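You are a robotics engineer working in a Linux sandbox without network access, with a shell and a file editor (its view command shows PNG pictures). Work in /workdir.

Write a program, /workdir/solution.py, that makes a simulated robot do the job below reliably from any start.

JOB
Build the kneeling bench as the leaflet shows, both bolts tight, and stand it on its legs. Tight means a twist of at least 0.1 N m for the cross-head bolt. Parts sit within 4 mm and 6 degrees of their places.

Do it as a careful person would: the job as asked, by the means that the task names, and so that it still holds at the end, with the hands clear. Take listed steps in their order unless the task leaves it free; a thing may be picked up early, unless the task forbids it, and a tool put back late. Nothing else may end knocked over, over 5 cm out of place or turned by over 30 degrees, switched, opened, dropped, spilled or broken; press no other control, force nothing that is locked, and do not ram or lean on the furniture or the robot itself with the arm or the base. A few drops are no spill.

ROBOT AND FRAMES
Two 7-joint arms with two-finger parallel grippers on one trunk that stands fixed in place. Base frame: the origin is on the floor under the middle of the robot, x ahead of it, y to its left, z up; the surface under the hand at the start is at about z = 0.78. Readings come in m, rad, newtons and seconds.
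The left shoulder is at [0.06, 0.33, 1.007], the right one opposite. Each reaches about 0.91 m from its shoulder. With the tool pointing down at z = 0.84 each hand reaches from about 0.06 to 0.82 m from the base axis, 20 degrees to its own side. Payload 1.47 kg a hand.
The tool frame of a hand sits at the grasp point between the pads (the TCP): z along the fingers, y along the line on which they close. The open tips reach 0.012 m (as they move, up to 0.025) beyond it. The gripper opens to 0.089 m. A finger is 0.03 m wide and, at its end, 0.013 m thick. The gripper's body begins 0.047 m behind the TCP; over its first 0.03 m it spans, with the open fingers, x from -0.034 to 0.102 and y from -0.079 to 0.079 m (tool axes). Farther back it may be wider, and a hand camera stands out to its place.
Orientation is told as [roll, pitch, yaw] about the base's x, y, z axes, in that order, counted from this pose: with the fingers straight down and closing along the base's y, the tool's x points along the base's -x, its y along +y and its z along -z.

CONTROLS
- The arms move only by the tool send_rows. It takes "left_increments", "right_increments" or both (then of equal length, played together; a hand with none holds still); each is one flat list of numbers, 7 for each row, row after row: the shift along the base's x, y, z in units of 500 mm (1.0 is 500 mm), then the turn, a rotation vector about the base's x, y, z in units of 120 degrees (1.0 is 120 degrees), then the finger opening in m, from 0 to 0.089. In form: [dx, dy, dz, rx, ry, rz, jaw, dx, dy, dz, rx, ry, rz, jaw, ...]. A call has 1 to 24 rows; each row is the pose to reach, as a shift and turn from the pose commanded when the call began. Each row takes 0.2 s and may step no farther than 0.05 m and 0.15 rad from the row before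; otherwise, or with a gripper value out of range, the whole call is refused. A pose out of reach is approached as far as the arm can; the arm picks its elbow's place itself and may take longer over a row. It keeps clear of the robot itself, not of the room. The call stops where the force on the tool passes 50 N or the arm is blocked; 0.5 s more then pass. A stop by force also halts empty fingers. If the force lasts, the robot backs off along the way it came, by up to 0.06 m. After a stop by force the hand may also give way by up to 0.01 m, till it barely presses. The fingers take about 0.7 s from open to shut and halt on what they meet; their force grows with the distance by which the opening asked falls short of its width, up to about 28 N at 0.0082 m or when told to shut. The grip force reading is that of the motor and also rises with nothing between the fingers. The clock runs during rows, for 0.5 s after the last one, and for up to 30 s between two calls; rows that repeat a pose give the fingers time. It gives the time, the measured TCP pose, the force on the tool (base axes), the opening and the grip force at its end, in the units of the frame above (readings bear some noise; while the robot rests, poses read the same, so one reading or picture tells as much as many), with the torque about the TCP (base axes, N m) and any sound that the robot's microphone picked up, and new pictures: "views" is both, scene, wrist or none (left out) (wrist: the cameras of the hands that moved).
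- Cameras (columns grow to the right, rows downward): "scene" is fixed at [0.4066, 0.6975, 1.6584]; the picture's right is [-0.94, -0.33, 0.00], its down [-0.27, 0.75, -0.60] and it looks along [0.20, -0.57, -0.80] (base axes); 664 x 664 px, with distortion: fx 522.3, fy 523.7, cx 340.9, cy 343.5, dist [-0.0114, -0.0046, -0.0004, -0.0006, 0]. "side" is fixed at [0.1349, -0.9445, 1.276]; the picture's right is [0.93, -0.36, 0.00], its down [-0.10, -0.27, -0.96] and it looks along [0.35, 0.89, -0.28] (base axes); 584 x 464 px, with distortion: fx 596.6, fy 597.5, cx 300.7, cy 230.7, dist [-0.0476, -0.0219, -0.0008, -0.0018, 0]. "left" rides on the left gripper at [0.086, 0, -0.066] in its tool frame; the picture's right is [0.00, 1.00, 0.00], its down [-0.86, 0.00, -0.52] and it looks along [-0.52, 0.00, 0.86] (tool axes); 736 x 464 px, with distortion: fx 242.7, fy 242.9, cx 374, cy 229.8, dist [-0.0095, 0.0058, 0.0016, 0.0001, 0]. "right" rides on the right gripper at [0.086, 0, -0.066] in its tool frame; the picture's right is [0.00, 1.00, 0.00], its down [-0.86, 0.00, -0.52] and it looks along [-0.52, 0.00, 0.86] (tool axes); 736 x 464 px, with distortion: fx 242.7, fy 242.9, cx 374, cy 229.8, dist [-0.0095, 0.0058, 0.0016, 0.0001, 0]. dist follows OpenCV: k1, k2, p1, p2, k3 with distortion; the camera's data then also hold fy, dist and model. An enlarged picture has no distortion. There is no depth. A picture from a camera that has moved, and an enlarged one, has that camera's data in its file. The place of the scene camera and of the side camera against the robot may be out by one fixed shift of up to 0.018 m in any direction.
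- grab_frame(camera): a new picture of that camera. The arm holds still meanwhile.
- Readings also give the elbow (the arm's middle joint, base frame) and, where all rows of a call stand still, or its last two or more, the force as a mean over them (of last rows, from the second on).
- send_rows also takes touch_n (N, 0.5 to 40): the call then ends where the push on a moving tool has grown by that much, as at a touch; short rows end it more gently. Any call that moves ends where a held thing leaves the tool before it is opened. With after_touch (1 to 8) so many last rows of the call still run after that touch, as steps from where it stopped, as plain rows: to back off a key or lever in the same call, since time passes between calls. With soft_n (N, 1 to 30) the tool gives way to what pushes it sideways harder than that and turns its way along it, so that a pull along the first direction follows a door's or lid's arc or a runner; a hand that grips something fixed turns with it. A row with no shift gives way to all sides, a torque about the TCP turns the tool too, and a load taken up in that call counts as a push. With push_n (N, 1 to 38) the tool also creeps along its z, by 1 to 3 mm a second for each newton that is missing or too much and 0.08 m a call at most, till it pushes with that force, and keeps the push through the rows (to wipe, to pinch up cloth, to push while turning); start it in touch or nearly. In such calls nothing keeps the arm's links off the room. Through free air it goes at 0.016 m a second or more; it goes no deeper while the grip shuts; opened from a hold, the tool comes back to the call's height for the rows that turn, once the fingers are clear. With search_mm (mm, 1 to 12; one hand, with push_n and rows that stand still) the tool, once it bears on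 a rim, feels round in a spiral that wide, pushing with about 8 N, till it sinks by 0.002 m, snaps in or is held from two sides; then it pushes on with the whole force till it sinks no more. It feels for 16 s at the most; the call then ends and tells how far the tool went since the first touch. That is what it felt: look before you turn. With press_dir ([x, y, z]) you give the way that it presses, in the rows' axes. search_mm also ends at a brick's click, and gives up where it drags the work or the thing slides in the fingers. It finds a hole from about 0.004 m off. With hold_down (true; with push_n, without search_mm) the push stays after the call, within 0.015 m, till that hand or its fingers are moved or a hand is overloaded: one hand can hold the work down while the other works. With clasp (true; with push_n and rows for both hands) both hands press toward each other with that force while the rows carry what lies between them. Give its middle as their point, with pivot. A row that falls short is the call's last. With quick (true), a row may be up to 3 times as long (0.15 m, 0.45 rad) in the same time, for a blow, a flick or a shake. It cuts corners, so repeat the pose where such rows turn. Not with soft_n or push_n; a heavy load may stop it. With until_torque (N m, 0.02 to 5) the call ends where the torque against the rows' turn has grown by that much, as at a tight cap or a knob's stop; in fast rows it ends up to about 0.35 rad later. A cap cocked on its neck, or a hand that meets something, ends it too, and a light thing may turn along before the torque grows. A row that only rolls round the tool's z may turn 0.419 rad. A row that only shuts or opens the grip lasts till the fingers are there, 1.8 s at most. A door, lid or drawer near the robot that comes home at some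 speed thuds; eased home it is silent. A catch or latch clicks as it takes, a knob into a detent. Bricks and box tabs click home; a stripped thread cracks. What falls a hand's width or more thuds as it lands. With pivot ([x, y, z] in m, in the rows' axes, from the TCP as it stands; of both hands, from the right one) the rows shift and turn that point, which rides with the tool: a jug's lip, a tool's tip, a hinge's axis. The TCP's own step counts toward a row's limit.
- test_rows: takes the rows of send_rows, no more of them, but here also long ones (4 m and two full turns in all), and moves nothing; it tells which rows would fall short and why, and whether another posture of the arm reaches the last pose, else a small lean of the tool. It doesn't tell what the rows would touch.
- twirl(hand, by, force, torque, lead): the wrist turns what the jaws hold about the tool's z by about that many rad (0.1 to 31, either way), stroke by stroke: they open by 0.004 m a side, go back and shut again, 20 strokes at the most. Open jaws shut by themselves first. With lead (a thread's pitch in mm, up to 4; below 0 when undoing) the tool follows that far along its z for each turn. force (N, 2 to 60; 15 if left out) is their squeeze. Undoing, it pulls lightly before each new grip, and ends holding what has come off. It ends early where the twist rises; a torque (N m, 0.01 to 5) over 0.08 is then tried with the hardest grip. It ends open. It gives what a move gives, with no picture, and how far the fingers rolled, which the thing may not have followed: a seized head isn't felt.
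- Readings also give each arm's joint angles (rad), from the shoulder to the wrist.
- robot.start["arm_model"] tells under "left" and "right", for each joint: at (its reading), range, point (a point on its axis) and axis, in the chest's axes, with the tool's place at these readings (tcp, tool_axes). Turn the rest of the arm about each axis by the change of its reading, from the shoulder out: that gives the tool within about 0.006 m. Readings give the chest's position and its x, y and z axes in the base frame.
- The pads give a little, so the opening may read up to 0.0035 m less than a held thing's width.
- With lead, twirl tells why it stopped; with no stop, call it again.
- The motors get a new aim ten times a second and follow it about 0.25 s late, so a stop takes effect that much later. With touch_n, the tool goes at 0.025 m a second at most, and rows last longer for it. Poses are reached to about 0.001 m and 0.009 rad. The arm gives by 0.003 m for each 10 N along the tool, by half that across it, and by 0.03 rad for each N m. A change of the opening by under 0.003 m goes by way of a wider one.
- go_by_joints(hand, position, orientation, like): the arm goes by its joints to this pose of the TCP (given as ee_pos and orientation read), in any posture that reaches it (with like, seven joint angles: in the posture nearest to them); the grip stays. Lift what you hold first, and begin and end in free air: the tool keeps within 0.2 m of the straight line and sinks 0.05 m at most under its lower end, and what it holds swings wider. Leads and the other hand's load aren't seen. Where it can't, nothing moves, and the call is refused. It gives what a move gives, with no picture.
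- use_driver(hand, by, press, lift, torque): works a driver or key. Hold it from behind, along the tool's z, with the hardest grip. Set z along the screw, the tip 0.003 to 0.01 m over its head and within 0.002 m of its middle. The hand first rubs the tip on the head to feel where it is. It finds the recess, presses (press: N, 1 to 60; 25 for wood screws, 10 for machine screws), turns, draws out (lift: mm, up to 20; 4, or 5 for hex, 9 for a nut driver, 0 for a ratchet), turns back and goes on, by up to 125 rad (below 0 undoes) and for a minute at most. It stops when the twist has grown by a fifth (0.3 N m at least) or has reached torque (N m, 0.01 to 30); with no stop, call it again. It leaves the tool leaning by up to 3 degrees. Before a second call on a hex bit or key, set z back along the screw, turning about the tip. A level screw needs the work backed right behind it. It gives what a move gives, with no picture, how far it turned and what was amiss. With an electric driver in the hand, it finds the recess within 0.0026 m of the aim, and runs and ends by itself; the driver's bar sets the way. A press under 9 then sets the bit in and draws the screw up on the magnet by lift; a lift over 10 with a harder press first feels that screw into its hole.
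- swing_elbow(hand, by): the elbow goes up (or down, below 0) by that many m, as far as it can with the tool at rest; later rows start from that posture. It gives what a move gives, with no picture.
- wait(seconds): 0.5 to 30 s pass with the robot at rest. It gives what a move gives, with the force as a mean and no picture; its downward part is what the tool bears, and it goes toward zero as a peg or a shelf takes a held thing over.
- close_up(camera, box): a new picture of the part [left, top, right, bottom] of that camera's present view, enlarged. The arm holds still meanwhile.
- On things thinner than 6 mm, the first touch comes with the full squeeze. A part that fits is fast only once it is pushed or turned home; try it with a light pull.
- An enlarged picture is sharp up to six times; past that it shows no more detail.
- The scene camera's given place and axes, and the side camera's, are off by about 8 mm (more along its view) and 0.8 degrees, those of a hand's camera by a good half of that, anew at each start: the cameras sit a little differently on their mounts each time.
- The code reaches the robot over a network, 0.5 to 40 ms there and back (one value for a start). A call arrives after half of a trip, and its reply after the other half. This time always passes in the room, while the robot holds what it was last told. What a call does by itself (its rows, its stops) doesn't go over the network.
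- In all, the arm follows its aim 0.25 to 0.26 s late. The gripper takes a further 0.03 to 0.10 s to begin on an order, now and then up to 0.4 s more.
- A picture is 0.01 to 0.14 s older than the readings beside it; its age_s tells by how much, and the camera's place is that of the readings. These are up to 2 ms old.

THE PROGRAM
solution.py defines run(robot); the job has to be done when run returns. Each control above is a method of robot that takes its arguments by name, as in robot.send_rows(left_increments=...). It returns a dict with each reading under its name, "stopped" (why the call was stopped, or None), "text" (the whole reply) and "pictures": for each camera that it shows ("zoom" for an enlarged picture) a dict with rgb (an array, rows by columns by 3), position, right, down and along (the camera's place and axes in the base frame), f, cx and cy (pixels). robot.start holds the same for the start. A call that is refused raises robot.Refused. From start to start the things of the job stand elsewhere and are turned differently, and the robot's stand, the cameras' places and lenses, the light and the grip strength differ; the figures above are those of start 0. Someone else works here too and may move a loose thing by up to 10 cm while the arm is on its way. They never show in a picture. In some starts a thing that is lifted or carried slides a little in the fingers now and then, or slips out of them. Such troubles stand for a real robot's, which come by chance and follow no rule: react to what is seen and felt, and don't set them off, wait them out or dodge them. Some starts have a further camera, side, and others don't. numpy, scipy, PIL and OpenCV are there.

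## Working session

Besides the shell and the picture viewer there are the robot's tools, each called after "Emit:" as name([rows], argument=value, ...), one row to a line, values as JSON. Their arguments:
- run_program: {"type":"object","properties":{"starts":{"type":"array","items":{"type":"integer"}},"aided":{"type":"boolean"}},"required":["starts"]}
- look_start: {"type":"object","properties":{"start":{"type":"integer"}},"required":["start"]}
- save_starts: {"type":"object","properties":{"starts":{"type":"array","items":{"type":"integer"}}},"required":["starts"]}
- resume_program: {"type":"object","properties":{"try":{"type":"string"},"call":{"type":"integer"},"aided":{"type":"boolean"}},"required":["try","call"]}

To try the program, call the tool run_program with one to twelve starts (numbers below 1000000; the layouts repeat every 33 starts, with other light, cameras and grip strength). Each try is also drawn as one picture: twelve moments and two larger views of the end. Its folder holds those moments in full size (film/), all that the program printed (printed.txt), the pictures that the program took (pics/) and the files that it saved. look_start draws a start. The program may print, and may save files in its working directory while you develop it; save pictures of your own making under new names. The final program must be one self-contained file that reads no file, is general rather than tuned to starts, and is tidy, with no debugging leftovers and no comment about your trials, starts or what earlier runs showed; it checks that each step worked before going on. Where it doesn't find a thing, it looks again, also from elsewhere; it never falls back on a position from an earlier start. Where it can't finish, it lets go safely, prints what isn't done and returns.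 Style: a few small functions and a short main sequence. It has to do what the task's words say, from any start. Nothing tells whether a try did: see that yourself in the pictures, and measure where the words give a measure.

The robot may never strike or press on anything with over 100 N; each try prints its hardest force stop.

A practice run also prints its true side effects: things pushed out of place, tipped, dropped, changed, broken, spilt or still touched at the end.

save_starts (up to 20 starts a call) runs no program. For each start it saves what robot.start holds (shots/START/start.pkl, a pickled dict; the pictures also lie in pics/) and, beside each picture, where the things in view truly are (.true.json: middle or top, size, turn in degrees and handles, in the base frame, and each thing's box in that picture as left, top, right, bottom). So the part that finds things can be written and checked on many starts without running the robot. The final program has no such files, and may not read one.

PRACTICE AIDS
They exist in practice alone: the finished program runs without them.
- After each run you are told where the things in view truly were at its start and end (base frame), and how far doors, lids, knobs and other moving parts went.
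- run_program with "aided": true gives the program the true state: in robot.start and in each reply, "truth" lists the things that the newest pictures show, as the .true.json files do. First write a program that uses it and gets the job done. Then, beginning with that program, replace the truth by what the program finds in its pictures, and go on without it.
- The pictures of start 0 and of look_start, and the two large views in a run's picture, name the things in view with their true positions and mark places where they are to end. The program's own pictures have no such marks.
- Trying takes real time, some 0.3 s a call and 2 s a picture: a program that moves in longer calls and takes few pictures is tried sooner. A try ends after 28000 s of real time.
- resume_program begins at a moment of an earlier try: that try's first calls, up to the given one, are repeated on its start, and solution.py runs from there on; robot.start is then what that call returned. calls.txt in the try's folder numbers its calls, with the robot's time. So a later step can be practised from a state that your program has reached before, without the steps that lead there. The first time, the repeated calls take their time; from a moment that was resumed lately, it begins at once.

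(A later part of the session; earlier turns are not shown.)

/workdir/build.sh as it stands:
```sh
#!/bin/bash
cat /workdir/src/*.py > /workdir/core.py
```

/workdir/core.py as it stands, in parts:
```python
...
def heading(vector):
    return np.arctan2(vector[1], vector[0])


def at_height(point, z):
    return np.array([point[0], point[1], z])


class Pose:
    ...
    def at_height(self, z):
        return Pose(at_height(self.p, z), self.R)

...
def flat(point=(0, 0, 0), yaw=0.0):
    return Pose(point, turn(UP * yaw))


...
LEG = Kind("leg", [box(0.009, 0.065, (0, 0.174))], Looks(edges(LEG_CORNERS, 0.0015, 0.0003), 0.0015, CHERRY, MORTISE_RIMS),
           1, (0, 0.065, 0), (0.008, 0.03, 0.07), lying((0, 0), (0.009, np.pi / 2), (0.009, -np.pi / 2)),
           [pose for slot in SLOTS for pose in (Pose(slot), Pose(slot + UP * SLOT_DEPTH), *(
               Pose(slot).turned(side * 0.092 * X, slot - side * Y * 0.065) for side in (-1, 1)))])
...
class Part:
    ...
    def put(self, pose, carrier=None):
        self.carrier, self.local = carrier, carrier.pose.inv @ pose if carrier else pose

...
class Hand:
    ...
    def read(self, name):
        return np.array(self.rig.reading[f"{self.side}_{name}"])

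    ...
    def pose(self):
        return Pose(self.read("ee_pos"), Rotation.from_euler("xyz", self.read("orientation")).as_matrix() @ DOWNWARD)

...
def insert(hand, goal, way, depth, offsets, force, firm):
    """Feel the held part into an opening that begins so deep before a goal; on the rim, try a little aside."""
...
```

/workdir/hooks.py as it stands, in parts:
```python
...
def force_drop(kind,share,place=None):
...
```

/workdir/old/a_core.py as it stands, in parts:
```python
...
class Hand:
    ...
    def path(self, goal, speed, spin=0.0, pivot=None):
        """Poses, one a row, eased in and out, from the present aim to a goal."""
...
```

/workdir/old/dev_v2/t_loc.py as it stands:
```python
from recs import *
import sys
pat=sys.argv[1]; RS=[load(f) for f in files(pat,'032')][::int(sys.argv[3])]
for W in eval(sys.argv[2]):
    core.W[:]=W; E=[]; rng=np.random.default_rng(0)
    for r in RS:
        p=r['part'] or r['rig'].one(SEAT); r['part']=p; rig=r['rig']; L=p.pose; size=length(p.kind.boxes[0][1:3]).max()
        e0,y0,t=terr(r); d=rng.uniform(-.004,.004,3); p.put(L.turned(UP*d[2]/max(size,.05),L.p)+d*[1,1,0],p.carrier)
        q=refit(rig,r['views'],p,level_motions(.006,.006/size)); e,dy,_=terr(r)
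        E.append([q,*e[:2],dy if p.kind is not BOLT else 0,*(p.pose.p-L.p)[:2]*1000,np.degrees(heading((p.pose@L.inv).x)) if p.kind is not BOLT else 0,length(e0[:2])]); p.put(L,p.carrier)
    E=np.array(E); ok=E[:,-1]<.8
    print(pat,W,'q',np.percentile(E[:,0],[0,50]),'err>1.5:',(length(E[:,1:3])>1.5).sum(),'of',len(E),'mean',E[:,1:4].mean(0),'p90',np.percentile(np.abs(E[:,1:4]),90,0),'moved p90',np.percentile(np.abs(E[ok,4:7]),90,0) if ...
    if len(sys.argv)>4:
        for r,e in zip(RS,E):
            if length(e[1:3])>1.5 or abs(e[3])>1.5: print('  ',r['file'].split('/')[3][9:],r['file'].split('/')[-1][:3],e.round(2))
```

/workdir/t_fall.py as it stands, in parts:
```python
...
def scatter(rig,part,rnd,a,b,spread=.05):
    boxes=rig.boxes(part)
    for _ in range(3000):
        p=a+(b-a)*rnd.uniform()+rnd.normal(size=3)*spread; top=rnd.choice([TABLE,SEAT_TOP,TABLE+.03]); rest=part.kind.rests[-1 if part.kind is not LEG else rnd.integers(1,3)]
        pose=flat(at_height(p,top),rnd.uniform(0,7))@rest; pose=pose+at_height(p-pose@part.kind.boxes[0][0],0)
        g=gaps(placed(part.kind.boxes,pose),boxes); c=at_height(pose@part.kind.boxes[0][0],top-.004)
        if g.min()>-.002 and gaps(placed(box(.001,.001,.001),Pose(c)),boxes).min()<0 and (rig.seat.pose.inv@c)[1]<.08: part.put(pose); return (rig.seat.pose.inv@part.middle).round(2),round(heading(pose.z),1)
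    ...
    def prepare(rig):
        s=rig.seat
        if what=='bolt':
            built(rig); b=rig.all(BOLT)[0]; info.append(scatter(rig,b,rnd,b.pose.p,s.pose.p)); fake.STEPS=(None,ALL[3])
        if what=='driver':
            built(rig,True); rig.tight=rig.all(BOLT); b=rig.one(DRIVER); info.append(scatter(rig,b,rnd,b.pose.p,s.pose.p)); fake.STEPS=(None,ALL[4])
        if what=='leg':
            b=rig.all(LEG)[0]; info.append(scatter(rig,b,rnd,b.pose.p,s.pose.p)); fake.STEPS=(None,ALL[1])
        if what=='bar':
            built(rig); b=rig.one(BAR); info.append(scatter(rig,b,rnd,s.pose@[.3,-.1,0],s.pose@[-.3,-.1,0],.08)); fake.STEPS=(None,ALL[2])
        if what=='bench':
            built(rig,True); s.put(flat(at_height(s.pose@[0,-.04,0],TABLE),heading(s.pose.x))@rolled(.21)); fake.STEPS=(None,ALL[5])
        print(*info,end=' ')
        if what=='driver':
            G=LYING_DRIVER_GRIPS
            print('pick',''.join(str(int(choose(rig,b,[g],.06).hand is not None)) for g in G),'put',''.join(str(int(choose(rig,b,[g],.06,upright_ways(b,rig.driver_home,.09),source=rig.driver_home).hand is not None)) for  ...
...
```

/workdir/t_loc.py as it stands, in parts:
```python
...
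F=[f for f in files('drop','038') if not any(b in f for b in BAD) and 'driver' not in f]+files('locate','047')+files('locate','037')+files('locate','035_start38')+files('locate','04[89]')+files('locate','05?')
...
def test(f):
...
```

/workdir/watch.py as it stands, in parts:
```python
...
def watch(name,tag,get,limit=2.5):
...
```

View /workdir/pics/m.png

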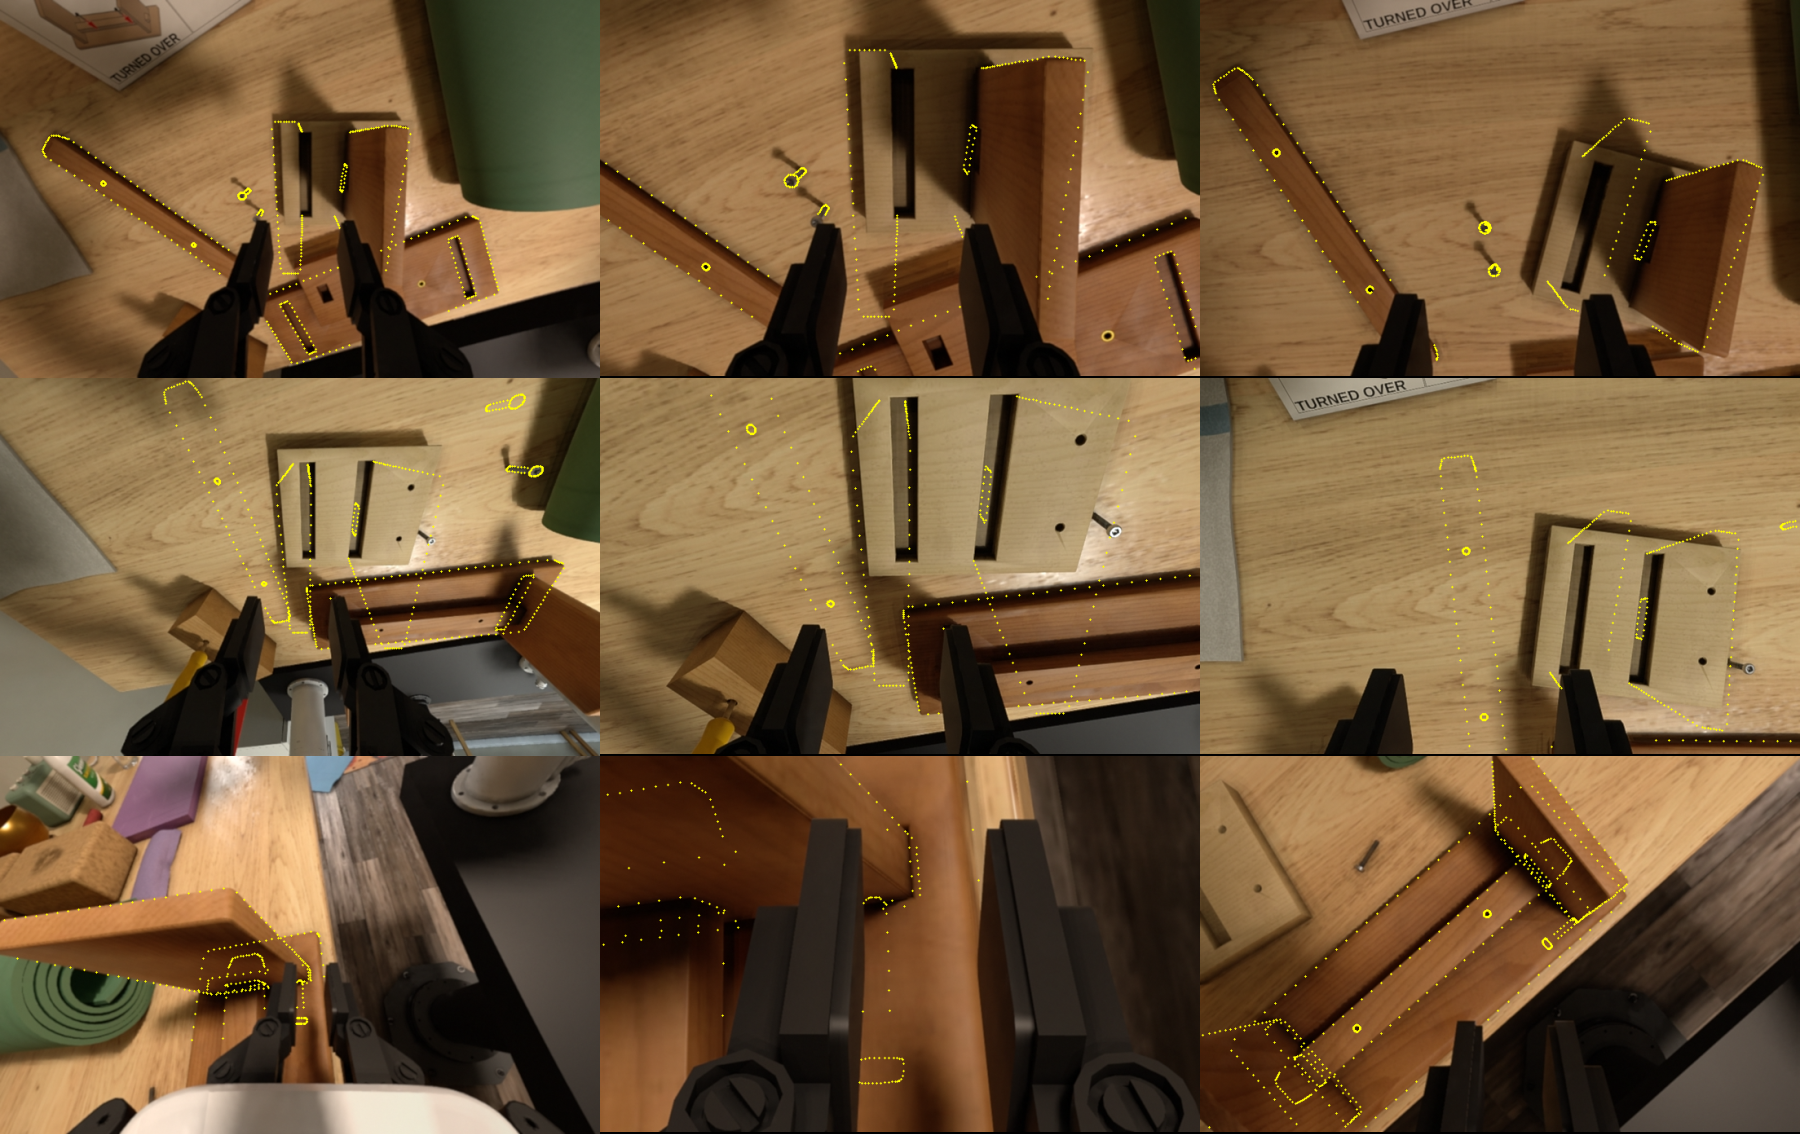

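```bash
cd /workdir; ./build.sh; export OMP_NUM_THREADS=1; cat > t_x.py <<'E'
import t_loc,glob
from recs import *
for f in glob.glob('/workdir/runs/050_start165/rec/*locate*'): 
    t_loc.F.append(f); t_loc.test(f)
E
timeout 200 python t_x.py & 
python - <<'E'
s=open('/workdir/t_fall.py').read()
s=s.replace("rest=part.kind.rests[-1 if part.kind is not LEG else rnd.integers(1,3)]","rest=part.kind.rests[0 if what=='bar' else -1 if part.kind is not LEG else rnd.integers(1,3)]")
s=s.replace("        if what=='bar':\n","        if what=='edge': core.locate=lambda rig,b:b.put(flat(at_height(b.pose.p,b.pose.p[2]-.012),heading(b.pose.x)))\n        if what in('bar','edge'):\n")
open('/workdir/t_fall.py','w').write(s)
E
timeout 250 python t_fall.py edge 3 6 12 13 14 15 16 17 | cut -c1-220; wait
```

```text
ok  46 start165/022_locate_bar [0. 0. 0.] tilt 0/0 yaw -2/-2.0 z 0.789 looks 2 10s 
(array([ 0.12, -0.13,  0.03]), np.float64(-3.1)) 3 ok t=150 calls=75 cpu=2 loc:l ln0.00 r-1.1 s206 | loc:r ln0.18 r-2.1 s159 | loc:r ln0.05 r0.9 s226 | loc:l ln0.00 r-0.8 s235
(array([-0.07, -0.02,  0.02]), np.float64(-1.6)) 6 ok t=147 calls=73 cpu=3 loc:l ln0.00 r0.9 s237 | loc:r ln0.18 r2.0 s158 | loc:r ln0.05 r0.7 s232 | loc:r ln0.00 r0.6 s248
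(array([-0.12,  0.  ,  0.02]), np.float64(-1.6)) 12 FAIL Trouble('no hand can get at the locking bar')['fit_bar', 'start_bar', 'lay_flat', 'approach'] t=2 calls=2 cpu=0 
(array([ 0.05, -0.24,  0.03]), np.float64(-1.4)) 13 ok t=150 calls=74 cpu=3 loc:l ln0.00 r0.3 s73 | loc:r ln0.18 r2.4 s26 | loc:r ln0.05 r0.8 s168 | loc:r ln0.00 r0.7 s141
(array([ 0.14, -0.06,  0.02]), np.float64(-1.3)) 14 FAIL Trouble('no hand can get at the locking bar')['fit_bar', 'start_bar', 'lay_flat', 'approach'] t=3 calls=2 cpu=0 
(array([0.09, 0.04, 0.02]), np.float64(1.9)) 15 ok t=155 calls=78 cpu=5 loc:r ln0.00 r-0.8 s253 | loc:r ln0.18 r2.1 s186 | loc:r ln0.05 r0.9 s186 | loc:l ln0.00 r-0.6 s186
(array([ 0.33, -0.1 , -0.  ]), np.float64(-1.4)) 16 ok t=172 calls=86 cpu=8 loc:l ln0.00 r-0.0 s130 | loc:l ln0.20 r-0.0 s91 | loc:r ln0.18 r2.0 s203 | loc:r ln0.05 r0.8 s160 | loc:r ln0.00 r0.7 s133
(array([ 0.2 , -0.01,  0.02]), np.float64(1.6)) 17 FAIL Trouble('no hand can get at the locking bar')['fit_bar', 'start_bar', 'lay_flat', 'approach'] t=2 calls=2 cpu=0 
ok  47 start165/027_locate_bar [-0.  0.  0.] tilt 90/90 yaw -178/2.0 z 0.798 looks 2 15s 
```

```bash
cd /workdir; cp -r src old/src_0225; cat > solution.py <<'E'
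import sys; sys.path.insert(0,'/workdir')
import hooks, watch, core
from spy import run
watch.LIMIT[:]=[5,2600]
D={199:(core.LEG,1.,(0.03,0,0.045)),211:(core.LEG,.55),202:(core.DRIVER,.5),213:(core.DRIVER,.9),200:(core.BOLT,.6)}
if hooks.START in D: hooks.force_drop(*D[hooks.START])
E
python -c "import solution"
```

```text
(no output)
```

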